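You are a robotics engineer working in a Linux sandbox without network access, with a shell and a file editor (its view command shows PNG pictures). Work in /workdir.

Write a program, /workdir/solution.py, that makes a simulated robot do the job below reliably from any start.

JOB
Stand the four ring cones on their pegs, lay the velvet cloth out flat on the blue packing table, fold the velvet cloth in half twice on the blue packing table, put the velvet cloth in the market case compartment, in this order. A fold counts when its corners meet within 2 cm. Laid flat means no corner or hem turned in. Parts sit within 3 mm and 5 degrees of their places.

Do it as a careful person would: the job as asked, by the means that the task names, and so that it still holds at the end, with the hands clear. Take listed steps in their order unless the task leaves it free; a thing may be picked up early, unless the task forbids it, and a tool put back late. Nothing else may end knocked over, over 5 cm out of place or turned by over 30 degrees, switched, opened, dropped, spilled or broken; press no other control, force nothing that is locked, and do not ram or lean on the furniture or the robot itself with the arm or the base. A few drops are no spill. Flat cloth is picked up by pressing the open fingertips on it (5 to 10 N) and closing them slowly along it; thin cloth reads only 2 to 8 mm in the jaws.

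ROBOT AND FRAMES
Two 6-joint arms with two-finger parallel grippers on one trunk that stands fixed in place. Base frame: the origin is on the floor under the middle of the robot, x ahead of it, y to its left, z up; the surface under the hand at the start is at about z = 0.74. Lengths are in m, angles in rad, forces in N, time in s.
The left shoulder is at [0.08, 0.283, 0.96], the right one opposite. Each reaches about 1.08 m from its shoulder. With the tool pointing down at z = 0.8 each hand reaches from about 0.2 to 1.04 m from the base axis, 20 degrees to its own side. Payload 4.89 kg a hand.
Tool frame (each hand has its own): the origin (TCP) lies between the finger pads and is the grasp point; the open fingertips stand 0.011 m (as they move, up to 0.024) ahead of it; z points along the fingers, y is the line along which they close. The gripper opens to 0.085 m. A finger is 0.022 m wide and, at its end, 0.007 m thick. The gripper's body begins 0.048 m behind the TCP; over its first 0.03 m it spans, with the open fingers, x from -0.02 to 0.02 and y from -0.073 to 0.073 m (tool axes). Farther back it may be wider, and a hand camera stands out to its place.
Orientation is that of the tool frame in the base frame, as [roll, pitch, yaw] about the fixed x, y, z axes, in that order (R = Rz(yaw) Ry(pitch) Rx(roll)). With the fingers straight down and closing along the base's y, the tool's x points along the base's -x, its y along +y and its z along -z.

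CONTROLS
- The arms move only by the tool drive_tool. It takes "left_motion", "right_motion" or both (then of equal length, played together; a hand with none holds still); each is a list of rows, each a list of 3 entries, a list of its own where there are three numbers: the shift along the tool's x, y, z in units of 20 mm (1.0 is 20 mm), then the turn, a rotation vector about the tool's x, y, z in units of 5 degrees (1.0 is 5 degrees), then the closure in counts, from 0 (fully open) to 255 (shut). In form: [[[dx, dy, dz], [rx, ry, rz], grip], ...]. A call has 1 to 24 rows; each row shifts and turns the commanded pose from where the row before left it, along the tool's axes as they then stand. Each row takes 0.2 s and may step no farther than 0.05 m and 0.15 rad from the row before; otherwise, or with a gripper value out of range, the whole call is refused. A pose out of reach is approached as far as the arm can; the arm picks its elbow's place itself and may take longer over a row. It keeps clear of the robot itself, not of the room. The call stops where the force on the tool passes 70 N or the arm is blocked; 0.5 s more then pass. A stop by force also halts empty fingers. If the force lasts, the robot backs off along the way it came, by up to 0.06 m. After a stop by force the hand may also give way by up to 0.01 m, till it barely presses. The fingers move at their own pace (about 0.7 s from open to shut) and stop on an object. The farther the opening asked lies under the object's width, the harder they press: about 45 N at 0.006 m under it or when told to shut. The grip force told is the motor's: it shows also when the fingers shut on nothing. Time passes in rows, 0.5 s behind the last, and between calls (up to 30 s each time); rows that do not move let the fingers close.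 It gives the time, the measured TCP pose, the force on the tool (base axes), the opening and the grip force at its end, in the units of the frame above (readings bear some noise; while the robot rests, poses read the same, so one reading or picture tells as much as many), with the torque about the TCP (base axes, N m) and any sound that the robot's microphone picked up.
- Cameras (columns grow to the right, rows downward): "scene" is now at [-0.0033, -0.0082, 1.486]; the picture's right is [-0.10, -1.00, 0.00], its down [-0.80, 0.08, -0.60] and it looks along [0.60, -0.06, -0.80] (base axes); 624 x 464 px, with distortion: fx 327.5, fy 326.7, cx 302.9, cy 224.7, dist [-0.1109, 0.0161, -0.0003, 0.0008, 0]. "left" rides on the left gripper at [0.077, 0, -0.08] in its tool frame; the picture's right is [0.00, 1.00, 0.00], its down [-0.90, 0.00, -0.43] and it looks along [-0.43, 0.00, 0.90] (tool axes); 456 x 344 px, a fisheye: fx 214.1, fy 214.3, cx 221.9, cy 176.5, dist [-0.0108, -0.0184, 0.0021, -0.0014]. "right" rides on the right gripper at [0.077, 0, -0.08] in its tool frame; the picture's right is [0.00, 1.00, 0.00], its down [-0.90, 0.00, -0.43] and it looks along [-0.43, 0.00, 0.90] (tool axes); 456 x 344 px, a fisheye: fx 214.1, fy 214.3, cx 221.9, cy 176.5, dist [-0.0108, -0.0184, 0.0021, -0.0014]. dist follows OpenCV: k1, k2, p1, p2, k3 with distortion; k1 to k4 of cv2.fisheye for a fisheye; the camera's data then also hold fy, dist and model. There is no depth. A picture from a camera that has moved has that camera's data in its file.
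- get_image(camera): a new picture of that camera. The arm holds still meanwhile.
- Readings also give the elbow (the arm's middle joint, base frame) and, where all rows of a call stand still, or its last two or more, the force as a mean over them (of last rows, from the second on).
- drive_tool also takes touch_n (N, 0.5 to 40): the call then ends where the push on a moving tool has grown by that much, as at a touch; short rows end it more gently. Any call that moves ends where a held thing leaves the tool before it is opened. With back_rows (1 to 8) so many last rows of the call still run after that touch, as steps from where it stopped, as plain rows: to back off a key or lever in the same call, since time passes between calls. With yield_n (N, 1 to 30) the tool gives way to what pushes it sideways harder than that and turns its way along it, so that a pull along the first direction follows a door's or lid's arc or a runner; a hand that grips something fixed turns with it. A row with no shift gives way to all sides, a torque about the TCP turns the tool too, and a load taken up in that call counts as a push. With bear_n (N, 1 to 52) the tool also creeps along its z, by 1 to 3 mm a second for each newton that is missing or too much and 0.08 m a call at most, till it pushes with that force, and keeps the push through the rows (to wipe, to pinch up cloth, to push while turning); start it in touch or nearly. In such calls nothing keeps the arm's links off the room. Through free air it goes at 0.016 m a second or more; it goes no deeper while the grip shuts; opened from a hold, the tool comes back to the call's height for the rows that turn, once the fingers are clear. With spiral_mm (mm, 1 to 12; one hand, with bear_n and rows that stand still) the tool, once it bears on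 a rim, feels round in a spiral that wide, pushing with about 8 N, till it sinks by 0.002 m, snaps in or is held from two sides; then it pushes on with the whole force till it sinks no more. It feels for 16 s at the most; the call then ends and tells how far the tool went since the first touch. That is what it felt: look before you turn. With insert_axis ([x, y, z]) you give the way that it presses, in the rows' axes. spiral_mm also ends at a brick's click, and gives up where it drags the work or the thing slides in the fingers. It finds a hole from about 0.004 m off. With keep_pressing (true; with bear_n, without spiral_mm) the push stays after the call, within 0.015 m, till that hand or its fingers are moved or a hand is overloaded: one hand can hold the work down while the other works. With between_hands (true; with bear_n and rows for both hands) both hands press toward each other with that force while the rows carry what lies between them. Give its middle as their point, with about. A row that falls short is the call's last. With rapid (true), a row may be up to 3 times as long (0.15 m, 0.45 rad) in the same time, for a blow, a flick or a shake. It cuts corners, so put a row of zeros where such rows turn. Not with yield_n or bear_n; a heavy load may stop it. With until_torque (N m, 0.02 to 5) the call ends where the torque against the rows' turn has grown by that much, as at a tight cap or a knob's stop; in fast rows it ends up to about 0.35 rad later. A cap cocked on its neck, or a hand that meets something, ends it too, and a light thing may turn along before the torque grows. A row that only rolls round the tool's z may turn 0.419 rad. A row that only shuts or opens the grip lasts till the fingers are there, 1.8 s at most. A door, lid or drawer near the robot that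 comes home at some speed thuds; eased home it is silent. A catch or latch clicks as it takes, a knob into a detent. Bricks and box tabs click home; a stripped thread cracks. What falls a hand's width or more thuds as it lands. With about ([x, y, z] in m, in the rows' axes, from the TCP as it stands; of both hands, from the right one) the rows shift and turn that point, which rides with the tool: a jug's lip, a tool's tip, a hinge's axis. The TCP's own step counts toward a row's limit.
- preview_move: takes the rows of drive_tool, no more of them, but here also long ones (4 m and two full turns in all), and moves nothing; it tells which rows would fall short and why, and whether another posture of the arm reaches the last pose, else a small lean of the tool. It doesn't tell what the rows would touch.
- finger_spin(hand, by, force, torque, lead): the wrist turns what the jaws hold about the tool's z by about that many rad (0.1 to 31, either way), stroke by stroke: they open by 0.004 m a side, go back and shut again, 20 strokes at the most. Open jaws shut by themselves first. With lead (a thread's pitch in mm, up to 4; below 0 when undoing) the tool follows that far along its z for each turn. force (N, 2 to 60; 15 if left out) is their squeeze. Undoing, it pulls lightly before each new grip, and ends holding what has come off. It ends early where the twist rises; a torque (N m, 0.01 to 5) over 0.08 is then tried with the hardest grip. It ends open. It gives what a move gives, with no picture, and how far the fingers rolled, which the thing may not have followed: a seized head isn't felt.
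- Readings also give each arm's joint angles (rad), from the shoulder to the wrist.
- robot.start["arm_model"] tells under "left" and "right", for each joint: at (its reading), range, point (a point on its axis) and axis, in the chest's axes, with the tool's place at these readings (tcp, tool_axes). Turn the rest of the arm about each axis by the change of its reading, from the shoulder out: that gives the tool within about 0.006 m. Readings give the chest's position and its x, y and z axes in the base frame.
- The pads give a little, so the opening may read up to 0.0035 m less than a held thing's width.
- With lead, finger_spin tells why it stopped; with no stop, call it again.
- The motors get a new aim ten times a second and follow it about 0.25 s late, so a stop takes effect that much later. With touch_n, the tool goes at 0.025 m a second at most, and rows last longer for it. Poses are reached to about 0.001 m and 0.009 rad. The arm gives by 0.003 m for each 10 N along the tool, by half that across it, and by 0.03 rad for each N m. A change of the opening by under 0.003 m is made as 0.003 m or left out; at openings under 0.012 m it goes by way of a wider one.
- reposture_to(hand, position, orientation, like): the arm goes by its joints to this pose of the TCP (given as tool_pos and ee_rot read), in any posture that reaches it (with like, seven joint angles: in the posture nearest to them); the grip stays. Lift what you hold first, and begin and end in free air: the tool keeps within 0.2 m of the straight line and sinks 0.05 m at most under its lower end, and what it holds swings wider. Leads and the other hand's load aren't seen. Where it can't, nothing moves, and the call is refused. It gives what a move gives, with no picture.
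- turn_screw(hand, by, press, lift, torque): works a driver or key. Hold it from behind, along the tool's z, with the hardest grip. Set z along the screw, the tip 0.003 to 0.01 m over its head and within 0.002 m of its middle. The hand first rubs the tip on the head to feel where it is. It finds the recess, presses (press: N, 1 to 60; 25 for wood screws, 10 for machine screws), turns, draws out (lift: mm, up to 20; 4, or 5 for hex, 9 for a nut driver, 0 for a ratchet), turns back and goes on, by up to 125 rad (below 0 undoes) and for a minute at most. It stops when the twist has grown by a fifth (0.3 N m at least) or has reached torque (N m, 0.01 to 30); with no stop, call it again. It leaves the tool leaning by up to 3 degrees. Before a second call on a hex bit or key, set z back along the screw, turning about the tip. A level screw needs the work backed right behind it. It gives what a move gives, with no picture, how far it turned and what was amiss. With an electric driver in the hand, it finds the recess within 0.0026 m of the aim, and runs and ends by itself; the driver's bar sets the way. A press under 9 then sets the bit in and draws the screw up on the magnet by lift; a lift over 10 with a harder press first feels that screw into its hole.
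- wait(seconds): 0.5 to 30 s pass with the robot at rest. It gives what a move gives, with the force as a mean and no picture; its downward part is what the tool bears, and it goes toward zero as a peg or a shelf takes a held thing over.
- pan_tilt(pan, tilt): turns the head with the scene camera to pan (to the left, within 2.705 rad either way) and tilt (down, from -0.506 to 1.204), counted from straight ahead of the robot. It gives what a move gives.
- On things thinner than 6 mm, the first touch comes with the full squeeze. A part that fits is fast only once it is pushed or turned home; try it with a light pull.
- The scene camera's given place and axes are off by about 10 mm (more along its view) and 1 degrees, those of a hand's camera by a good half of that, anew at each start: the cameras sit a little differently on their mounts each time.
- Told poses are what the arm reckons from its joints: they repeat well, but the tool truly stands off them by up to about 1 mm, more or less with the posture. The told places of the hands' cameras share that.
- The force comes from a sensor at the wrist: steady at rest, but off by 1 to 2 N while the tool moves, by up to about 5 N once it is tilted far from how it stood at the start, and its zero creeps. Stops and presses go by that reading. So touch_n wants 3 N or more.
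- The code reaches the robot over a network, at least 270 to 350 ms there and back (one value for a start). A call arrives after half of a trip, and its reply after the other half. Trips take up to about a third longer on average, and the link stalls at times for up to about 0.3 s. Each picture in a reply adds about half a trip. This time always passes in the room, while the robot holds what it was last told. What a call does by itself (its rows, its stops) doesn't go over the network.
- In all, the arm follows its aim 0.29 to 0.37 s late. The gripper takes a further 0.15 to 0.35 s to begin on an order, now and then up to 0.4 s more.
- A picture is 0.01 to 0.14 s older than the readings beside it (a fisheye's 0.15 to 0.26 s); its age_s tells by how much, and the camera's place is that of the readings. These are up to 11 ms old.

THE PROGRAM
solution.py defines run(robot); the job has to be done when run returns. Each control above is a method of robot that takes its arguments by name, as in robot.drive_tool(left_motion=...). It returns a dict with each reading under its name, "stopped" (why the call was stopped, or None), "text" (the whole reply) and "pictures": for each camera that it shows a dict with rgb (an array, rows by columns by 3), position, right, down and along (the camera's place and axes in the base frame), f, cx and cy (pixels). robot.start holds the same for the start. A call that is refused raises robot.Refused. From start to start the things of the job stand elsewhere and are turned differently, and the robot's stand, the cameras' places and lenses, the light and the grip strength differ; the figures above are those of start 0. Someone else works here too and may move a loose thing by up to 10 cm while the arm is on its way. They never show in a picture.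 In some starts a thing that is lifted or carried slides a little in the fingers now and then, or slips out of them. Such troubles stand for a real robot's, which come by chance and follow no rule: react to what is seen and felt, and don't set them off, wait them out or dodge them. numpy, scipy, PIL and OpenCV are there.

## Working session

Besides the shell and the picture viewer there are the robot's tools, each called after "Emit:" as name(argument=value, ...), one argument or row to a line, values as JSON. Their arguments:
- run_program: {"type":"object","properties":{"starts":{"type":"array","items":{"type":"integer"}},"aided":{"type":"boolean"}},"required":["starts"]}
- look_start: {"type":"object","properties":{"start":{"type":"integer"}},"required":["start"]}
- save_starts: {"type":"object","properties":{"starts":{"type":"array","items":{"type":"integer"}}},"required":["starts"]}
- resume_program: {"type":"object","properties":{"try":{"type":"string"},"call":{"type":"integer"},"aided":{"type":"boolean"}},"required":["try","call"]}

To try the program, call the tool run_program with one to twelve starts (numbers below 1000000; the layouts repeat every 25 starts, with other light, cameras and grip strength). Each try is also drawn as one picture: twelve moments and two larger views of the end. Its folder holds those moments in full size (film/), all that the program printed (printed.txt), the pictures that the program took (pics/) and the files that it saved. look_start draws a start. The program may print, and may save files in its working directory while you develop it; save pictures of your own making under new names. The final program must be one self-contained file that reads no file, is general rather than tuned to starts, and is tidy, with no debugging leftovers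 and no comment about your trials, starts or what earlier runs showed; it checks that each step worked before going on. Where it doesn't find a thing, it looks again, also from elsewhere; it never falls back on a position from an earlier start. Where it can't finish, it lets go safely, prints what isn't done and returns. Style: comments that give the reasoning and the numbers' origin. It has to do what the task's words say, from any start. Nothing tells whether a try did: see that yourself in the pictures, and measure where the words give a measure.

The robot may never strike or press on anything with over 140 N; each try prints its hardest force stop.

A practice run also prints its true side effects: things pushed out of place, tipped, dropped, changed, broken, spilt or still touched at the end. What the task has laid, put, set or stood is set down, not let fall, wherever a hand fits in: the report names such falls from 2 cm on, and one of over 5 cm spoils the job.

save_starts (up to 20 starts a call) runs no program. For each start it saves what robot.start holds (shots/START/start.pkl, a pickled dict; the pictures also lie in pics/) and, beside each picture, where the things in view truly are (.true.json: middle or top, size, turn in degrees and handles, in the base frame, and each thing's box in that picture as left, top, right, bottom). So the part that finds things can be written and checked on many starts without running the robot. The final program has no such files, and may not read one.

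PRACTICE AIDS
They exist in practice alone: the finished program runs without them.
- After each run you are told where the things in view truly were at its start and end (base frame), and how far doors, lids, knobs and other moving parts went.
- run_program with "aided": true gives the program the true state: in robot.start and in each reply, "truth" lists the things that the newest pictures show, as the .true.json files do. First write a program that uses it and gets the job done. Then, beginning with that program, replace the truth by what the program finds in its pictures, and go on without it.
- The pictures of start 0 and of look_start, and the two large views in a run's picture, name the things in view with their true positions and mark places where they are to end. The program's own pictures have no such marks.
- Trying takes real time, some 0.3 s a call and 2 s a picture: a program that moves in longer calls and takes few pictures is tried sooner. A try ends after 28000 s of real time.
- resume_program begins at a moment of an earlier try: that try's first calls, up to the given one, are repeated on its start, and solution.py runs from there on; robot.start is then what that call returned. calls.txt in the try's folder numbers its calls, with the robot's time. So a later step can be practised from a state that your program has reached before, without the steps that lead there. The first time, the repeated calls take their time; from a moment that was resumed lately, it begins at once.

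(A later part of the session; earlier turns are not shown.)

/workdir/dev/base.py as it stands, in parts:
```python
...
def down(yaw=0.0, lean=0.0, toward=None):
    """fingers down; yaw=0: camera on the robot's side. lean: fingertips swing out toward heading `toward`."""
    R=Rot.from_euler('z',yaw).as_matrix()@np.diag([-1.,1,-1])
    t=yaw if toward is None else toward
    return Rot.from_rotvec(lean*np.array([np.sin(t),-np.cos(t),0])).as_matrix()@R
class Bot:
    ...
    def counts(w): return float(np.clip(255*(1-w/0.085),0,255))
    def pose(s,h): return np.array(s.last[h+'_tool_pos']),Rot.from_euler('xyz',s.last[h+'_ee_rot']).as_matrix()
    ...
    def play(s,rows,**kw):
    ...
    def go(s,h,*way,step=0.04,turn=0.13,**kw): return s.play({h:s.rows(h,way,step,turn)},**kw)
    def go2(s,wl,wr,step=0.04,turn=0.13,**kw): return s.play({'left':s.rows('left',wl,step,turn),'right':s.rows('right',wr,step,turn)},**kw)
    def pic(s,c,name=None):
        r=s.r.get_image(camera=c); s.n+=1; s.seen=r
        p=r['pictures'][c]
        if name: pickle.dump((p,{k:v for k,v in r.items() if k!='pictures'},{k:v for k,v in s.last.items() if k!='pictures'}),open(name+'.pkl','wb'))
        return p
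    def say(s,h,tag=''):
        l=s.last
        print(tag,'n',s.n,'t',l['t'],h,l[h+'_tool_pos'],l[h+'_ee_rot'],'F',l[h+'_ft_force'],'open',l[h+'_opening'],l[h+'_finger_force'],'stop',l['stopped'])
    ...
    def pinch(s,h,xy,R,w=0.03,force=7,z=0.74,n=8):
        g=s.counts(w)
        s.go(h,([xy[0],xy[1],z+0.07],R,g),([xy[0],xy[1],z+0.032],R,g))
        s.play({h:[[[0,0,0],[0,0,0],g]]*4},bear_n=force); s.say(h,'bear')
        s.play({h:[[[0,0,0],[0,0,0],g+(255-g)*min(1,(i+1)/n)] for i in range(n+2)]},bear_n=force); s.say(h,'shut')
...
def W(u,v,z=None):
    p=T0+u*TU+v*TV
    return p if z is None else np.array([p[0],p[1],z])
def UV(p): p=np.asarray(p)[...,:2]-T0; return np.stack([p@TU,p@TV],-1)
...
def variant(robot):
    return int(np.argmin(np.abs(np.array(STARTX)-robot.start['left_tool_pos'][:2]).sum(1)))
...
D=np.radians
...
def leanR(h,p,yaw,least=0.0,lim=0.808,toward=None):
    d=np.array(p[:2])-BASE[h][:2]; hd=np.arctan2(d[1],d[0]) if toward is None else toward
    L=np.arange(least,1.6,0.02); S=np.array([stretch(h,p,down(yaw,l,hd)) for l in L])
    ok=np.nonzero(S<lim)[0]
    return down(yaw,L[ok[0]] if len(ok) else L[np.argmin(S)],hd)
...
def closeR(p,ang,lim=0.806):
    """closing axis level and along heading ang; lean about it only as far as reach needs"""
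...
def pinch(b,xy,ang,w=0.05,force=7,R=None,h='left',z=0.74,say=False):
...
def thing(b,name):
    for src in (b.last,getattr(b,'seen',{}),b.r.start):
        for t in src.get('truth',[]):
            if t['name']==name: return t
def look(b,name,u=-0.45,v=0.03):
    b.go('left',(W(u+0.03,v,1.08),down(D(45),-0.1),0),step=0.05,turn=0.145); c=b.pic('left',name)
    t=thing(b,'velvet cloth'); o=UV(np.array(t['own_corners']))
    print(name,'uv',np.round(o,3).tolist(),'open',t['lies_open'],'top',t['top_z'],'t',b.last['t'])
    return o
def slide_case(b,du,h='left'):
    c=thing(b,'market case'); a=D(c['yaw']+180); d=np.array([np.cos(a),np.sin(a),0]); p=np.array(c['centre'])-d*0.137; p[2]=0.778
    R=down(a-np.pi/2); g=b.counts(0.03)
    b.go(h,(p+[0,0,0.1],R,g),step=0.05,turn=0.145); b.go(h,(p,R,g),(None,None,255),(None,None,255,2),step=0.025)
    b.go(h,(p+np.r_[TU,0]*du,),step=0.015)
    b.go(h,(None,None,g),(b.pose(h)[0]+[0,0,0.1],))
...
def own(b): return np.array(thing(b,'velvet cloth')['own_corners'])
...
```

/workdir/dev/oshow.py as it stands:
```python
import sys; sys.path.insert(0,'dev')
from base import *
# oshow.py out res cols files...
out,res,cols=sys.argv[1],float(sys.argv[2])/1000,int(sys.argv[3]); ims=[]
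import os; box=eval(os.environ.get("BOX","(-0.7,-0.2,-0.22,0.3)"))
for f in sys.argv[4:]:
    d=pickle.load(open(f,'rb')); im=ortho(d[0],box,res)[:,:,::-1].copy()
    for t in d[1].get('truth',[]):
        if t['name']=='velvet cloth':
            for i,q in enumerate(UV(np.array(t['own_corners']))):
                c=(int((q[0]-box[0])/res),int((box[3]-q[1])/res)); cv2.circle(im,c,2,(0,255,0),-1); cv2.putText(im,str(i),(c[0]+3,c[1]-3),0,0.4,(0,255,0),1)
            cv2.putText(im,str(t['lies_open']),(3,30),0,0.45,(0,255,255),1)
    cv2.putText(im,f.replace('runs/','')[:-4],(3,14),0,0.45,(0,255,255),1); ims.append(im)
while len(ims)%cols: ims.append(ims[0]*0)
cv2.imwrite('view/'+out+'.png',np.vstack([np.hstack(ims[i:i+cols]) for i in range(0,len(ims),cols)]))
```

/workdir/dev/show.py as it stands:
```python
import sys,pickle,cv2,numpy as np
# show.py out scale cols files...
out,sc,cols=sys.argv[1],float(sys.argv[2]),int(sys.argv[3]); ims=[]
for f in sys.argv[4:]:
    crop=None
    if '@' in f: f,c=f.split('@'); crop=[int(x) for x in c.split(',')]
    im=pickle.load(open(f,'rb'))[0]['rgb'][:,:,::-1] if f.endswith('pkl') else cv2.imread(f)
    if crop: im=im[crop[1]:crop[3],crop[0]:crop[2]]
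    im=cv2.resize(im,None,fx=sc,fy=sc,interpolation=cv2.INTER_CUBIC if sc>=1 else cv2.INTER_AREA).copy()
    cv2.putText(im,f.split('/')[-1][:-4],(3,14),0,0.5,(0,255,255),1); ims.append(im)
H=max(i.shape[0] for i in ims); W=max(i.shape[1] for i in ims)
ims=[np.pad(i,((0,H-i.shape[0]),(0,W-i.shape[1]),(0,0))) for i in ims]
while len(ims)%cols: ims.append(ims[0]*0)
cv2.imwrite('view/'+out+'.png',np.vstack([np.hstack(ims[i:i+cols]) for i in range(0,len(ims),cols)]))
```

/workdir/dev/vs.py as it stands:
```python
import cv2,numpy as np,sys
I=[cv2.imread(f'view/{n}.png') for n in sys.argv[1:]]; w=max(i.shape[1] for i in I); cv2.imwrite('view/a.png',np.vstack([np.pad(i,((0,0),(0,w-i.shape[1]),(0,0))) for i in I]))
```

View /workdir/view/a.png

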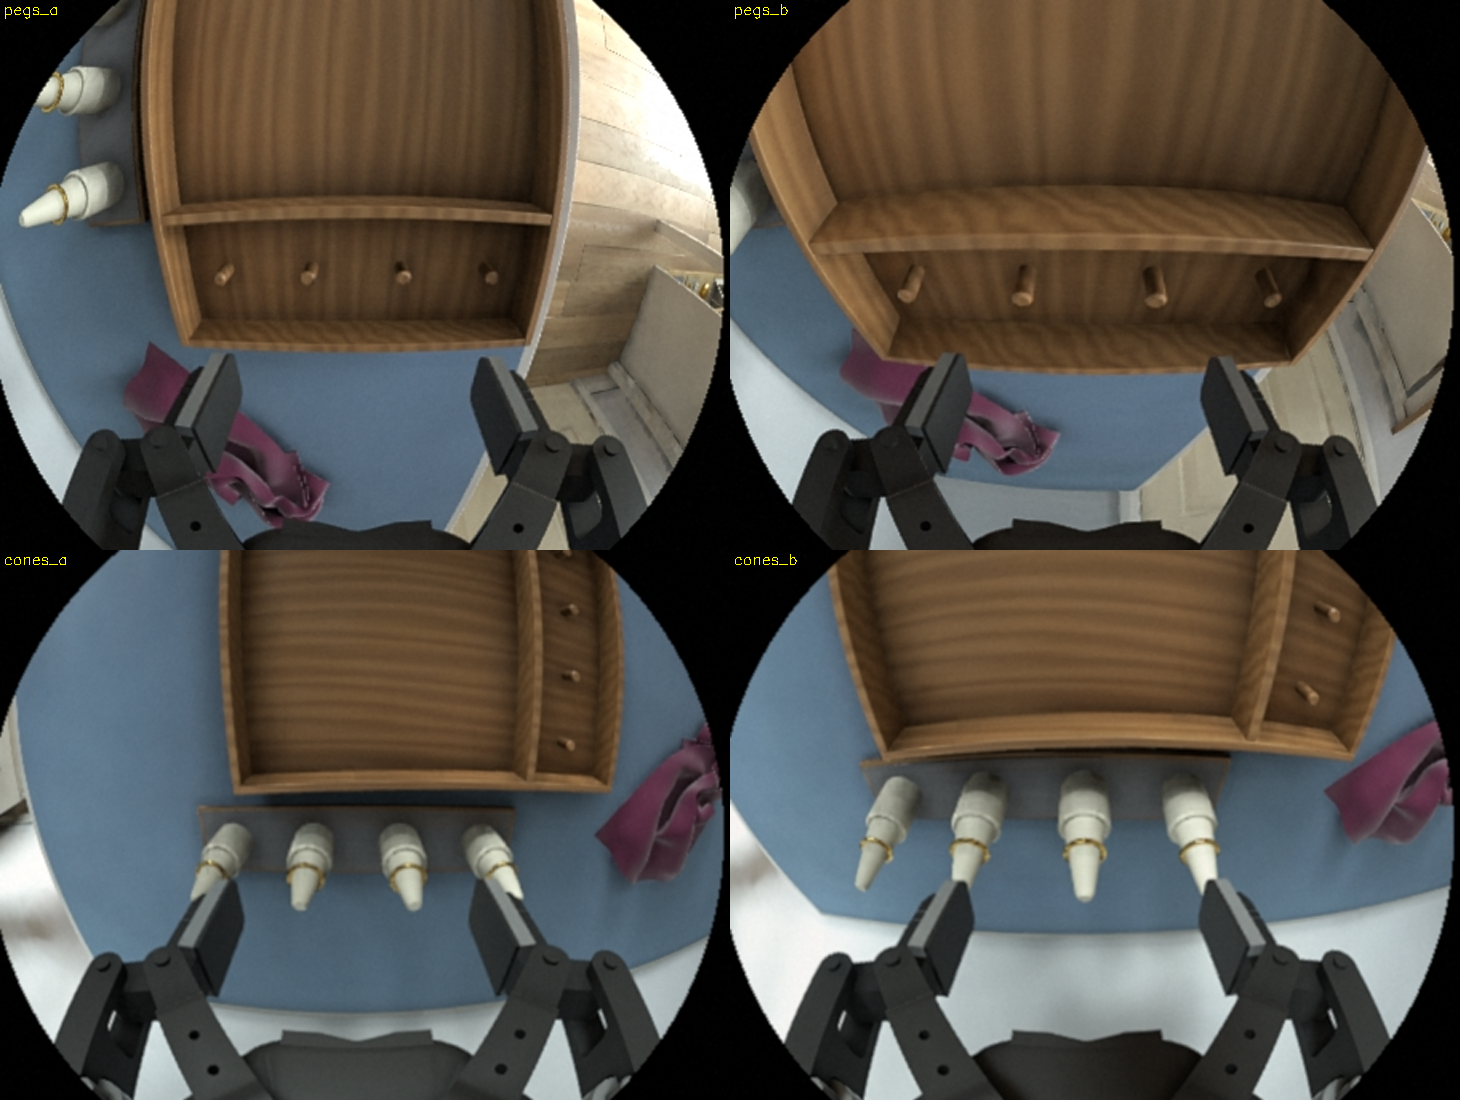

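```bash
cd /workdir; cat >> dev/base.py <<'E'
def camR(yaw,tilt=0.0):
    """tool orientation whose camera looks straight down (tilt: further toward the fingers)"""
    return down(yaw,-0.445+tilt)
def camTCP(c,R): return np.asarray(c)-R@[0.077,0,-0.08]
def cones_aided(b,pics=False,say=False):
    T=b.last['truth'] if 'truth' in b.last else b.r.start['truth']
    c=thing(b,'market case'); a=D(c['yaw']+180); d=np.array([np.cos(a),np.sin(a),0]); e=np.array([-d[1],d[0],0]); C=np.array(c['centre'])
    if pics:
        for i,yaw in enumerate((-45,45,135)):
            R=camR(a-D(45)+D(yaw)); b.go('left',(camTCP([C[0],C[1],1.02],R),R,0),step=0.05,turn=0.145); b.pic('left','cal%d'%i)
    R=camR(D(-45)); b.go('left',(camTCP(W(-0.24,-0.03,1.03),R),R,0),step=0.05,turn=0.145); b.pic('left','row')
    cones=sorted([np.array(t['centre']) for t in b.seen['truth'] if t['name']=='ring cone'],key=lambda p:-UV(p)[0])
    g=b.counts(0.044); Z=[0,0,0]
    for i,q in enumerate(cones):
        R=down(D(-45)); p=np.array([q[0],q[1],0.782]); R=down(np.arctan2(*(cones[0]-cones[3])[[1,0]])-D(45))
        b.go('left',(p+[0,0,0.09],R,g),step=0.05,turn=0.145)
        if pics: b.pic('left','pre%d'%i)
        b.go('left',(p,R,g),(None,None,255),(p+[0,0,0.09],),step=0.03)
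        if say: b.say('left','held')
        peg=C+d*0.098+e*0.048*(1.5-i); R=down(a-np.pi/2)
        b.go('left',([peg[0],peg[1],0.872],R),([peg[0],peg[1],0.808],R,None,3))
        if pics: b.pic('left','in%d'%i)
        b.play({'left':[[Z,Z,255]]*3},bear_n=8,spiral_mm=5)
        if say: b.say('left','seat'); print('off',(b.pose('left')[0]-peg)@np.c_[d,e])
        b.go('left',(None,None,g),(b.pose('left')[0]+[0,0,0.09],),step=0.03)
    if pics:
        R=camR(a-D(90)); b.go('left',(camTCP([C[0],C[1],1.05],R),R,0),step=0.05,turn=0.145); b.pic('left','done')
        c=thing(b,'market case'); print('case',c['centre'],c['yaw'],[np.round((np.array(t['centre'])-c['centre'])@np.c_[d,e,[0,0,1]],4).tolist()+[t['tilt']] for t in b.seen['truth'] if t['name']=='ring cone'])
def both(b,way,**kw):
    """way: rows of (pl,Rl,pr,Rr[,grip]); the hands pass each waypoint together"""
    L,Rr=[],[]; (pl,Ql),(pr,Qr)=b.pose('left'),b.pose('right'); step=kw.pop('step',0.03)
    for w in way:
        ang=lambda A,B:np.linalg.norm(Rot.from_matrix(A.T@B).as_rotvec())
        k=int(np.ceil(max(np.linalg.norm(w[0]-pl)/step,np.linalg.norm(w[2]-pr)/step,ang(Ql,w[1])/0.12,ang(Qr,w[3])/0.12,1)))
        g=w[4] if len(w)>4 else None
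        L.append((w[0],w[1],g,k)); Rr.append((w[2],w[3],g,k)); pl,Ql,pr,Qr=w[:4]
    return b.go2(L,Rr,step=0.05,turn=0.15,**kw)
E
cat > dev/e9.py <<'E'
def run(robot):
    b=Bot(robot); t0=time.time(); k=variant(robot)
    mode={1:1,5:2,10:3,12:4,18:1,21:3}[k]
    b.go2([([0.55,0.3,1.0],)],[(W(-0.79,0.1,1.05),down(D(45)))],step=0.05,turn=0.145)
    cones_aided(b,True,k==5)
    ue=UV(thing(b,'market case')['centre'])[0]-0.14
    if mode in(2,3): slide_case(b,-0.335-ue)
    print('cones done: calls',b.n,b.last['t'],time.time()-t0)
    p3=W(0.168-0.029,-0.012-0.006); p2=W(-0.064+0.024,-0.031+0.002)
    yl=D(-34) if k!=18 else D(56)
    Rl=closeR([p3[0],p3[1],0.77],yl+np.pi/2); Rr=leanR('right',[p2[0]-0.003,p2[1]-0.002,0.768],D(37),toward=D(37))
    pinch(b,p3,0,R=Rl); b.say('left')
    b.go('right',(W(-0.4,0.0,1.0),down(D(37),0.2)),(W(-0.15,-0.02,0.9),Rr),step=0.05,turn=0.145)
    pinch(b,p2,0,R=Rr,h='right',w=0.04); b.say('right')
    b.pic('scene','a')
    S=0.225
    def pair(u,v,z,th,S=S,g=None):
        d=np.array([np.cos(D(th)),np.sin(D(th))])*S/2; pl,pr=W(u+d[0],v+d[1],z),W(u-d[0],v-d[1],z)
        return pl,leanR('left',pl,yl+D(th),lim=0.803),pr,leanR('right',pr,D(37+th),lim=0.803),g
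    both(b,[pair(0.04,-0.03,0.83,0,0.2),pair(-0.02,-0.04,0.98,0,0.22),pair(-0.12,-0.03,1.12,0),pair(-0.3,0.05,1.13,0)])
    b.pic('scene','b'); print(np.round(own(b),3).tolist(),b.last['left_ft_force'],b.last['right_ft_force'],b.last['left_opening'],b.last['right_opening'])
    g=b.counts(0.05)
    if mode==1:
        both(b,[pair(-0.35,0.1,1.13,45),pair(-0.42,0.1,1.12,90),pair(-0.42,0.1,1.03,90),pair(-0.45,0.1,0.97,90),pair(-0.62,0.1,0.82,90),pair(-0.71,0.1,0.77,90)])
    if mode==2:
        both(b,[pair(-0.49,0.05,1.13,0),pair(-0.49,0.02,1.03,0),pair(-0.49,0.05,0.97,0),pair(-0.49,0.22,0.82,0),pair(-0.49,0.32,0.77,0)])
    if mode==3:
        both(b,[pair(-0.49,0.31,1.13,0),pair(-0.49,0.31,0.85,0),pair(-0.49,0.24,0.8,0),pair(-0.49,0.0,0.79,0),pair(-0.49,-0.03,0.768,0)])
    if mode==4:
        both(b,[pair(-0.35,0.1,1.13,45),pair(-0.5,0.1,1.12,90),pair(-0.7,0.1,1.1,90),pair(-0.7,0.1,0.85,90),pair(-0.63,0.1,0.8,90),pair(-0.46,0.1,0.79,90),pair(-0.44,0.1,0.768,90)])
    b.pic('scene','c')
    b.go2([(None,None,g),(b.pose('left')[0]+[0,0,0.1],None,None,3)],[(None,None,g),(b.pose('right')[0]+[0,0,0.1],None,None,3)])
    b.go('right',(W(-0.79,0.1,1.05),down(D(45))))
    look(b,'d',-0.5,0.1)
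    print('real',time.time()-t0)
E
cat dev/base.py dev/e9.py > solution.py; python3 -m py_compile solution.py
```

```text
(no output)
```

Emit:
run_program(
  starts=[1,5,10,12,18,21],
  aided=true,
)

```text
start 1: the program ran to its end; ended at 168 s after 60 calls; force stops 0; side effects: none; picture: runs/012_start1/film.png
truly, at the start (base frame, m): market case middle [0.65, 0.161, 0.756], turned -139.0 degrees; ring cone middle [0.883, 0.089, 0.786], turned 148.0 degrees; ring cone middle [0.848, 0.034, 0.786], turned 148.0 degrees; ring cone middle [0.814, -0.02, 0.786], turned 148.0 degrees; ring cone middle [0.78, -0.074, 0.786], turned 148.0 degrees; velvet cloth middle [0.949, 0.301, 0.755], its own corners [[0.97, 0.364, 0.741], [0.883, 0.323, 0.741], [0.879, 0.163, 0.741], [1.029, 0.34, 0.741]], 35% lying open; blue packing table top [0.902, 0.23, 0.74], turned 135.0 degrees; market case compartment top [0.621, 0.135, 0.746], turned -139.0 degrees; grey cone board middle [0.831, 0.007, 0.743], turned -122.0 degrees
truly, at the end (base frame, m): market case middle [0.649, 0.167, 0.756], turned -138.0 degrees; ring cone middle [0.67, 0.29, 0.786], turned 85.0 degrees; ring cone middle [0.705, 0.251, 0.786], turned 86.0 degrees; ring cone middle [0.739, 0.213, 0.786], turned 86.0 degrees; ring cone middle [0.774, 0.174, 0.786], turned 86.0 degrees; velvet cloth middle [0.403, -0.14, 0.719], its own corners [[0.38, 0.043, 0.741], [0.55, -0.118, 0.741], [0.47, -0.27, 0.632], [0.299, -0.1, 0.632]], 51% lying open; blue packing table top [0.902, 0.23, 0.74], turned 135.0 degrees; market case compartment top [0.62, 0.141, 0.746], turned -138.0 degrees
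  call 8 t 17.9 left hand out of reach, approached as far as the arm can: row 19 (row 19: joint 3 at its end (1 is at the shoulder); short by 0.01 m and 0.122 rad)
  call 15 t 37.8 the left tool went since the first touch: [-0.0045, 0.0027, -0.016] | stopped in row 3 (left hand): it sank and bears again, or is held from two sides; the commanded pose is now the measured one
  call 22 t 55.8 the left tool went since the first touch: [-0.0008, 0.0014, -0.015] | stopped in row 3 (left hand): it sank and bears again, or is held from two sides; the commanded pose is now the measured one
  call 29 t 88.5 the left tool went since the first touch: [-0.0018, 0.0053, -0.0008]
  call 36 t 110.9 the left tool went since the first touch: [0.0024, 0.0023, -0.016] | stopped in row 3 (left hand): it sank and bears again, or is held from two sides; the commanded pose is now the measured one
case [0.649, 0.167, 0.756] -138.0 [[0.0965, 0.0791, 0.03, 0], [0.0974, 0.0267, 0.03, 0], [0.0981, -0.0243, 0.03, 0], [0.0989, -0.0767, 0.03, 0]]
cones done: calls 39 114.9 174.73359489440918
 n 44 t 128.5 left [1.0186, 0.3124, 0.7664] [3.138, 0.22, 2.543] F [-1.1, 0.3, 6.1] open 0.0026 26.9 stop None
 n 50 t 142.8 right [0.8968, 0.1839, 0.7676] [3.139, 0.532, -2.497] F [-1.8, 2.3, 9.4] open 0.0026 31.6 stop None
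[[0.709, 0.187, 0.852], [0.517, 0.008, 0.862], [0.561, -0.036, 1.131], [0.726, 0.142, 1.098]] [-6.4, -5.3, -1.4] [6.5, 6.4, 0.6] 0.0026 0.0026
solution.py:109: RuntimeWarning: invalid value encountered in arcsin
  r=np.hypot(w[0],w[1]); phi=np.arctan2(w[1],w[0])-sg*np.arcsin(0.134/r)
d uv [[-0.501, 0.237], [-0.495, 0.003], [-0.659, -0.048], [-0.66, 0.193]] open 0.51 top 0.765 t 167.7
real 306.37477922439575

start 5: the program ran to its end; ended at 166 s after 64 calls; force stops 0; side effects: none; picture: runs/012_start5/film.png
truly, at the start (base frame, m): market case middle [0.671, 0.18, 0.756], turned -135.0 degrees; ring cone middle [0.9, 0.088, 0.786], turned 141.0 degrees; ring cone middle [0.859, 0.038, 0.786], turned 141.0 degrees; ring cone middle [0.819, -0.012, 0.786], turned 141.0 degrees; ring cone middle [0.778, -0.061, 0.786], turned 141.0 degrees; velvet cloth middle [0.949, 0.301, 0.755], its own corners [[0.97, 0.364, 0.741], [0.883, 0.323, 0.741], [0.879, 0.163, 0.741], [1.029, 0.34, 0.741]], 35% lying open; blue packing table top [0.902, 0.23, 0.74], turned 135.0 degrees; market case compartment top [0.643, 0.152, 0.746], turned -135.0 degrees; grey cone board middle [0.839, 0.013, 0.743], turned -129.0 degrees
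truly, at the end (base frame, m): market case middle [0.697, 0.193, 0.756], turned -132.0 degrees; ring cone middle [0.703, 0.318, 0.786], turned 94.0 degrees; ring cone middle [0.781, 0.249, 0.786], turned 105.0 degrees; ring cone middle [0.82, 0.215, 0.786], turned 94.0 degrees; velvet cloth middle [0.405, 0.052, 0.712], its own corners [[0.589, 0.1, 0.747], [0.411, -0.135, 0.741], [0.255, -0.026, 0.633], [0.444, 0.182, 0.602]], 59% lying open; blue packing table top [0.902, 0.23, 0.74], turned 135.0 degrees; market case compartment top [0.671, 0.164, 0.746], turned -132.0 degrees
ommanded pose is now the measured one
off [0.0008 0.0036]
  call 19 t 43.9 stopped in row 7 (left hand): the held thing left the tool; the commanded pose is now the measured one
held n 19 t 43.9 left [0.8589, 0.0383, 0.8726] [-3.138, 0.002, -3.04] F [0.0, -0.2, -0.2] open 0.0 32.7 stop stopped in row 7 (left hand): the held thing left the tool; the commanded pose is now the measured one
  call 20 t 45.0 stopped in row 1 (left hand): the held thing left the tool; the commanded pose is now the measured one
seat n 22 t 58.4 left [0.8439, 0.064, 0.7926] [-3.14, 0.0, -3.14] F [0.3, 0.3, 0.0] open 0.0 33.3 stop None
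off [-0.0578 -0.2283]
held n 26 t 66.1 left [0.8187, -0.0123, 0.8719] [-3.14, -0.002, -3.044] F [0.1, -0.1, -0.4] open 0.0295 13.8 stop None
  call 29 t 76.2 the left tool went since the first touch: [0.0026, -0.0024, -0.0122] | stopped in row 3 (left hand): it sank and bears again, or is held from two sides; the commanded pose is now the measured one
seat n 29 t 76.2 left [0.7596, 0.2302, 0.8017] [3.131, 0.019, 2.36] F [0.0, -0.7, 0.7] open 0.0295 44.7 stop stopped in row 3 (left hand): it sank and bears again, or is held from two sides; the commanded pose is now the measured one
off [ 0.0001 -0.0032]
held n 33 t 84.8 left [0.7776, -0.0602, 0.8717] [-3.134, 0.0, -3.046] F [0.0, -0.2, -1.6] open 0.0301 44.6 stop None
  call 36 t 101.7 the left tool went since the first touch: [0.0036, -0.0051, -0.016] | stopped in row 3 (left hand): it sank and bears again, or is held from two sides; the commanded pose is now the measured one
seat n 36 t 101.7 left [0.794, 0.1937, 0.7823] [-3.14, -0.002, 2.36] F [-0.2, -0.8, 0.7] open 0.0301 44.5 stop stopped in row 3 (left hand): it sank and bears again, or is held from two sides; the commanded pose is now the measured one
off [-0.0013 -0.0053]
case [0.67, 0.18, 0.756] -135.0 [[0.0976, 0.0778, 0.03, 0], [0.0276, -0.2482, 0.03, 0], [0.0976, -0.0269, 0.03, 0], [0.0976, -0.0792, 0.03, 0]]
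cones done: calls 43 114.7 157.64921641349792
 n 48 t 127.0 left [1.0186, 0.3121, 0.767] [3.14, 0.222, 2.552] F [-1.8, -0.7, 7.6] open 0.0025 45.0 stop None
 n 54 t 141.4 right [0.8962, 0.1838, 0.7675] [-3.14, 0.531, -2.492] F [-1.3, 0.8, 7.3] open 0.0025 41.3 stop None
[[0.703, 0.168, 0.861], [0.533, -0.013, 0.857], [0.562, -0.037, 1.131], [0.726, 0.142, 1.095]] [-5.7, -4.9, -1.1] [6.2, 5.4, 0.3] 0.0025 0.0025
d uv [[-0.313, 0.129], [-0.605, 0.089], [-0.639, 0.276], [-0.358, 0.29]] open 0.59 top 0.748 t 165.1
real 288.35381722450256

start 10: the program ran to its end; ended at 178 s after 64 calls; force stops 0; side effects: none; picture: runs/012_start10/film.png
truly, at the start (base frame, m): market case middle [0.62, 0.135, 0.756], turned -137.0 degrees; ring cone middle [0.881, 0.029, 0.786], turned 121.0 degrees; ring cone middle [0.826, -0.004, 0.786], turned 121.0 degrees; ring cone middle [0.771, -0.036, 0.786], turned 121.0 degrees; ring cone middle [0.716, -0.069, 0.786], turned 121.0 degrees; velvet cloth middle [0.949, 0.301, 0.755], its own corners [[0.97, 0.364, 0.741], [0.883, 0.323, 0.741], [0.879, 0.163, 0.741], [1.029, 0.34, 0.741]], 35% lying open; blue packing table top [0.902, 0.23, 0.74], turned 135.0 degrees; market case compartment top [0.592, 0.109, 0.746], turned -137.0 degrees; grey cone board middle [0.799, -0.02, 0.743], turned -149.0 degrees
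truly, at the end (base frame, m): market case middle [0.694, 0.196, 0.756], turned -132.0 degrees; ring cone middle [0.701, 0.321, 0.786], turned 91.0 degrees; ring cone middle [0.74, 0.286, 0.786], turned 94.0 degrees; ring cone middle [0.778, 0.252, 0.786], turned 93.0 degrees; ring cone middle [0.817, 0.217, 0.786], turned 93.0 degrees; velvet cloth middle [0.497, -0.049, 0.742], its own corners [[0.496, 0.16, 0.741], [0.29, -0.054, 0.743], [0.504, -0.249, 0.75], [0.672, -0.04, 0.741]], 94% lying open; blue packing table top [0.902, 0.23, 0.74], turned 135.0 degrees; market case compartment top [0.668, 0.167, 0.746], turned -132.0 degrees
  call 8 t 16.8 left hand out of reach, approached as far as the arm can: row 19 (row 19: joint 3 at its end (1 is at the shoulder); short by 0.008 m and 0.087 rad)
  call 15 t 33.9 the left tool went since the first touch: [-0.0024, 0.0029, -0.016] | stopped in row 3 (left hand): it sank and bears again, or is held from two sides; the commanded pose is now the measured one
  call 22 t 66.3 the left tool went since the first touch: [-0.005, -0.0022, -0.0004]
  call 29 t 87.6 the left tool went since the first touch: [-0.0037, -0.0026, -0.0159] | stopped in row 3 (left hand): it sank and bears again, or is held from two sides; the commanded pose is now the measured one
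  call 36 t 112.5 the left tool went since the first touch: [-0.0008, -0.0055, -0.016] | stopped in row 3 (left hand): it sank and bears again, or is held from two sides; the commanded pose is now the measured one
case [0.615, 0.134, 0.756] -136.0 [[0.0971, 0.0777, 0.03, 0], [0.0974, 0.0268, 0.03, 0], [0.0986, -0.0263, 0.03, 0], [0.0982, -0.0779, 0.03, 0]]
cones done: calls 43 126.2 184.78693222999573
 n 48 t 137.7 left [1.0194, 0.3122, 0.7664] [-3.142, 0.223, 2.553] F [0.8, 1.4, 7.9] open 0.0023 26.1 stop None
 n 54 t 152.4 right [0.8968, 0.183, 0.7657] [3.136, 0.522, -2.496] F [-0.9, -0.9, 7.9] open 0.0032 21.3 stop None
[[0.711, 0.166, 0.863], [0.549, -0.008, 0.848], [0.564, -0.034, 1.13], [0.726, 0.141, 1.094]] [-5.4, -4.6, -0.4] [6.0, 4.6, -0.2] 0.0036 0.0023
d uv [[-0.337, 0.238], [-0.634, 0.232], [-0.62, -0.057], [-0.354, -0.028]] open 0.94 top 0.764 t 177.6
real 318.1609618663788

start 12: the program ran to its end; ended at 153 s after 60 calls; force stops 0; side effects: none; picture: runs/012_start12/film.png
truly, at the start (base frame, m): market case middle [0.628, 0.128, 0.756], turned -134.0 degrees; ring cone middle [0.841, 0.082, 0.786], turned 159.0 degrees; ring cone middle [0.818, 0.023, 0.786], turned 159.0 degrees; ring cone middle [0.796, -0.037, 0.786], turned 159.0 degrees; ring cone middle [0.773, -0.097, 0.786], turned 159.0 degrees; velvet cloth middle [0.949, 0.301, 0.755], its own corners [[0.97, 0.364, 0.741], [0.883, 0.323, 0.741], [0.879, 0.163, 0.741], [1.029, 0.34, 0.741]], 35% lying open; blue packing table top [0.902, 0.23, 0.74], turned 135.0 degrees; market case compartment top [0.602, 0.1, 0.746], turned -134.0 degrees; grey cone board middle [0.807, -0.007, 0.743], turned -111.0 degrees
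truly, at the end (base frame, m): market case middle [0.625, 0.128, 0.756], turned -133.0 degrees; ring cone middle [0.636, 0.253, 0.786], turned 91.0 degrees; ring cone middle [0.674, 0.217, 0.786], turned 92.0 degrees; ring cone middle [0.712, 0.182, 0.786], turned 91.0 degrees; ring cone middle [0.749, 0.146, 0.786], turned 91.0 degrees; velvet cloth middle [0.435, -0.091, 0.739], its own corners [[0.249, -0.106, 0.715], [0.453, -0.277, 0.704], [0.626, -0.1, 0.751], [0.425, 0.077, 0.741]], 80% lying open; blue packing table top [0.902, 0.23, 0.74], turned 135.0 degrees; market case compartment top [0.599, 0.1, 0.746], turned -133.0 degrees
  call 8 t 14.4 left hand out of reach, approached as far as the arm can: row 4 (row 4: joint 6 at its end (1 is at the shoulder); short by 0.009 m and 0.122 rad)
  call 15 t 38.7 the left tool went since the first touch: [-0.0057, 0.0033, -0.0158] | stopped in row 3 (left hand): it sank and bears again, or is held from two sides; the commanded pose is now the measured one
  call 22 t 55.8 the left tool went since the first touch: [0.0002, -0.0004, -0.0139] | stopped in row 3 (left hand): it sank and bears again, or is held from two sides; the commanded pose is now the measured one
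  call 29 t 75.8 the left tool went since the first touch: [0.0012, -0.0022, -0.016] | stopped in row 3 (left hand): it sank and bears again, or is held from two sides; the commanded pose is now the measured one
  call 36 t 97.3 the left tool went since the first touch: [0.0025, -0.003, -0.016] | stopped in row 3 (left hand): it sank and bears again, or is held from two sides; the commanded pose is now the measured one
case [0.625, 0.128, 0.756] -133.0 [[0.0976, 0.0789, 0.03, 0], [0.0981, 0.0266, 0.03, 0], [0.0993, -0.0251, 0.03, 0], [0.0991, -0.0767, 0.03, 0]]
cones done: calls 39 101.4 140.76952505111694
 n 44 t 112.2 left [1.0205, 0.3115, 0.7668] [3.138, 0.228, 2.548] F [1.2, 0.1, 7.8] open 0.0028 16.9 stop None
 n 50 t 126.1 right [0.8955, 0.1843, 0.767] [3.138, 0.527, -2.496] F [-2.3, 1.7, 6.5] open 0.0024 27.6 stop None
[[0.716, 0.174, 0.86], [0.53, -0.007, 0.861], [0.561, -0.04, 1.132], [0.72, 0.139, 1.1]] [-6.3, -5.5, -0.5] [7.4, 6.0, 0.1] 0.0024 0.0024
d uv [[-0.699, 0.224], [-0.676, -0.041], [-0.429, -0.038], [-0.445, 0.229]] open 0.8 top 0.762 t 151.9
real 279.79201340675354

start 18: the program ran to its end; ended at 156 s after 60 calls; force stops 0; side effects: none; picture: runs/012_start18/film.png
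truly, at the start (base frame, m): market case middle [0.634, 0.156, 0.756], turned -136.0 degrees; ring cone middle [0.892, 0.071, 0.786], turned 136.0 degrees; ring cone middle [0.848, 0.024, 0.786], turned 136.0 degrees; ring cone middle [0.804, -0.022, 0.786], turned 136.0 degrees; ring cone middle [0.76, -0.068, 0.786], turned 136.0 degrees; velvet cloth middle [0.949, 0.301, 0.755], its own corners [[0.97, 0.364, 0.741], [0.883, 0.323, 0.741], [0.879, 0.163, 0.741], [1.029, 0.34, 0.741]], 35% lying open; blue packing table top [0.902, 0.23, 0.74], turned 135.0 degrees; market case compartment top [0.606, 0.129, 0.746], turned -136.0 degrees; grey cone board middle [0.826, 0.001, 0.743], turned -134.0 degrees
truly, at the end (base frame, m): market case middle [0.633, 0.156, 0.756], turned -136.0 degrees; ring cone middle [0.649, 0.28, 0.786], turned 89.0 degrees; ring cone middle [0.685, 0.243, 0.786], turned 89.0 degrees; ring cone middle [0.721, 0.206, 0.786], turned 89.0 degrees; ring cone middle [0.684, -0.053, 0.755], turned -88.0 degrees; velvet cloth middle [0.493, -0.019, 0.746], its own corners [[0.443, 0.117, 0.741], [0.643, -0.094, 0.741], [0.598, -0.086, 0.749], [0.376, 0.096, 0.757]], 37% lying open; blue packing table top [0.902, 0.23, 0.74], turned 135.0 degrees; market case compartment top [0.605, 0.129, 0.746], turned -136.0 degrees
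  call 8 t 17.6 left hand out of reach, approached as far as the arm can: row 19 (row 19: joint 3 at its end (1 is at the shoulder); short by 0.008 m and 0.087 rad)
  call 15 t 42.7 the left tool went since the first touch: [-0.0053, 0.004, -0.0159] | stopped in row 3 (left hand): it sank and bears again, or is held from two sides; the commanded pose is now the measured one
  call 22 t 60.4 the left tool went since the first touch: [-0.0011, 0.0004, -0.0149] | stopped in row 3 (left hand): it sank and bears again, or is held from two sides; the commanded pose is now the measured one
  call 29 t 77.2 the left tool went since the first touch: [0.0006, -0.0017, -0.0159] | stopped in row 3 (left hand): it sank and bears again, or is held from two sides; the commanded pose is now the measured one
  call 34 t 87.4 heard: thud | stopped in row 5 (left hand): the held thing left the tool; the commanded pose is now the measured one
case [0.633, 0.156, 0.756] -136.0 [[0.0976, 0.0781, 0.03, 0], [0.0978, 0.0265, 0.03, 0], [0.098, -0.0252, 0.03, 0], [-0.1085, -0.1858, -0.001, 91]]
cones done: calls 39 104.9 140.90922594070435
 n 44 t 117.2 left [1.0155, 0.3171, 0.7675] [-3.138, 0.487, -2.162] F [0.8, -0.5, 7.7] open 0.0074 24.4 stop None
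 n 50 t 131.0 right [0.8961, 0.1828, 0.7672] [-3.14, 0.525, -2.491] F [-2.7, 0.5, 8.2] open 0.0027 41.9 stop None
[[0.753, 0.15, 0.83], [0.537, -0.044, 0.837], [0.561, -0.036, 1.128], [0.739, 0.136, 1.119]] [0.0, -0.2, -0.2] [0.0, 0.1, -0.2] 0.0074 0.0023
solution.py:109: RuntimeWarning: invalid value encountered in arcsin
  r=np.hypot(w[0],w[1]); phi=np.arctan2(w[1],w[0])-sg*np.arcsin(0.134/r)
  call 54 t 144.7 left hand out of reach, approached as far as the arm can: row 22 (row 22: joint 6 at its end (1 is at the shoulder); short by 0.011 m and 0.017 rad)
  call 55 t 145.8 left hand out of reach, approached as far as the arm can: row 1 (row 1: joint 6 at its end (1 is at the shoulder); short by 0.02 m and 0.017 rad)
d uv [[-0.404, 0.245], [-0.412, -0.046], [-0.438, -0.008], [-0.467, 0.277]] open 0.37 top 0.766 t 155.5
real 259.9523642063141

start 21: the program ran to its end; ended at 170 s after 64 calls; force stops 0; side effects: none; picture: runs/012_start21/film.png
truly, at the start (base frame, m): market case middle [0.664, 0.152, 0.756], turned -135.0 degrees; ring cone middle [0.881, 0.067, 0.786], turned 159.0 degrees; ring cone middle [0.858, 0.007, 0.786], turned 159.0 degrees; ring cone middle [0.835, -0.053, 0.786], turned 159.0 degrees; ring cone middle [0.812, -0.113, 0.786], turned 159.0 degrees; velvet cloth middle [0.949, 0.301, 0.755], its own corners [[0.97, 0.364, 0.741], [0.883, 0.323, 0.741], [0.879, 0.163, 0.741], [1.029, 0.34, 0.741]], 35% lying open; blue packing table top [0.902, 0.23, 0.74], turned 135.0 degrees; market case compartment top [0.636, 0.125, 0.746], turned -135.0 degrees; grey cone board middle [0.846, -0.023, 0.743], turned -111.0 degrees
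truly, at the end (base frame, m): market case middle [0.712, 0.185, 0.756], turned -127.0 degrees; ring cone middle [0.709, 0.31, 0.786], turned 97.0 degrees; ring cone middle [0.751, 0.279, 0.786], turned 97.0 degrees; ring cone middle [0.792, 0.247, 0.786], turned 98.0 degrees; ring cone middle [0.834, 0.216, 0.786], turned 104.0 degrees; velvet cloth middle [0.487, -0.051, 0.742], its own corners [[0.486, 0.159, 0.741], [0.282, -0.057, 0.743], [0.491, -0.232, 0.771], [0.676, -0.047, 0.741]], 96% lying open; blue packing table top [0.902, 0.23, 0.74], turned 135.0 degrees; market case compartment top [0.689, 0.154, 0.746], turned -127.0 degrees
  call 8 t 17.3 left hand out of reach, approached as far as the arm can: row 19 (row 19: joint 3 at its end (1 is at the shoulder); short by 0.011 m and 0.14 rad)
  call 15 t 35.1 the left tool went since the first touch: [-0.0018, 0.0031, -0.0154] | stopped in row 3 (left hand): it sank and bears again, or is held from two sides; the commanded pose is now the measured one
  call 22 t 67.5 the left tool went since the first touch: [-0.0058, 0.0009, -0.0021]
  call 29 t 86.5 the left tool went since the first touch: [-0.0028, -0.0008, -0.0161] | stopped in row 3 (left hand): it sank and bears again, or is held from two sides; the commanded pose is now the measured one
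  call 31 t 91.7 left hand out of reach, approached as far as the arm can: row 9 (row 9: joint 3 at its end (1 is at the shoulder); short by 0.011 m and 0.035 rad)
  call 33 t 95.6 left hand out of reach, approached as far as the arm can: row 7 (row 7: joint 3 at its end (1 is at the shoulder); short by 0.01 m and 0.0 rad)
  call 36 t 105.3 the left tool went since the first touch: [0.0007, -0.0019, -0.0161] | stopped in row 3 (left hand): it sank and bears again, or is held from two sides; the commanded pose is now the measured one
case [0.66, 0.153, 0.756] -134.0 [[0.0976, 0.0792, 0.03, 0], [0.0983, 0.0276, 0.03, 0], [0.099, -0.0255, 0.03, 0], [0.099, -0.0764, 0.03, 0]]
cones done: calls 43 119.1 175.8921241760254
 n 48 t 130.8 left [1.0191, 0.3112, 0.767] [-3.138, 0.218, 2.55] F [1.3, 0.6, 6.4] open 0.0024 24.5 stop None
 n 54 t 144.9 right [0.8963, 0.1844, 0.7675] [3.138, 0.534, -2.49] F [-2.5, 0.5, 8.7] open 0.0024 21.8 stop None
[[0.715, 0.182, 0.857], [0.518, -0.011, 0.858], [0.571, -0.028, 1.133], [0.722, 0.142, 1.098]] [-5.1, -4.7, -0.1] [5.1, 4.8, -0.4] 0.0024 0.0024
d uv [[-0.344, 0.244], [-0.641, 0.235], [-0.617, -0.036], [-0.356, -0.036]] open 0.96 top 0.771 t 169.2
real 314.28435373306274
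```

```bash
cd /workdir
BOX="(-0.76,-0.26,-0.14,0.36)" python3 dev/oshow.py a 1.0 3 runs/012_start{1,5,10,12,18,21}/d.pkl; python3 dev/show.py b 1.0 3 runs/012_start{1,10,18}/b.pkl@60,0,560,330 runs/012_start{1,10,12}/c.pkl@60,60,560,400; python3 dev/vs.py a b; ls view
```

```text
a.png
b.png
m0.png
m1.png
m2.png
```

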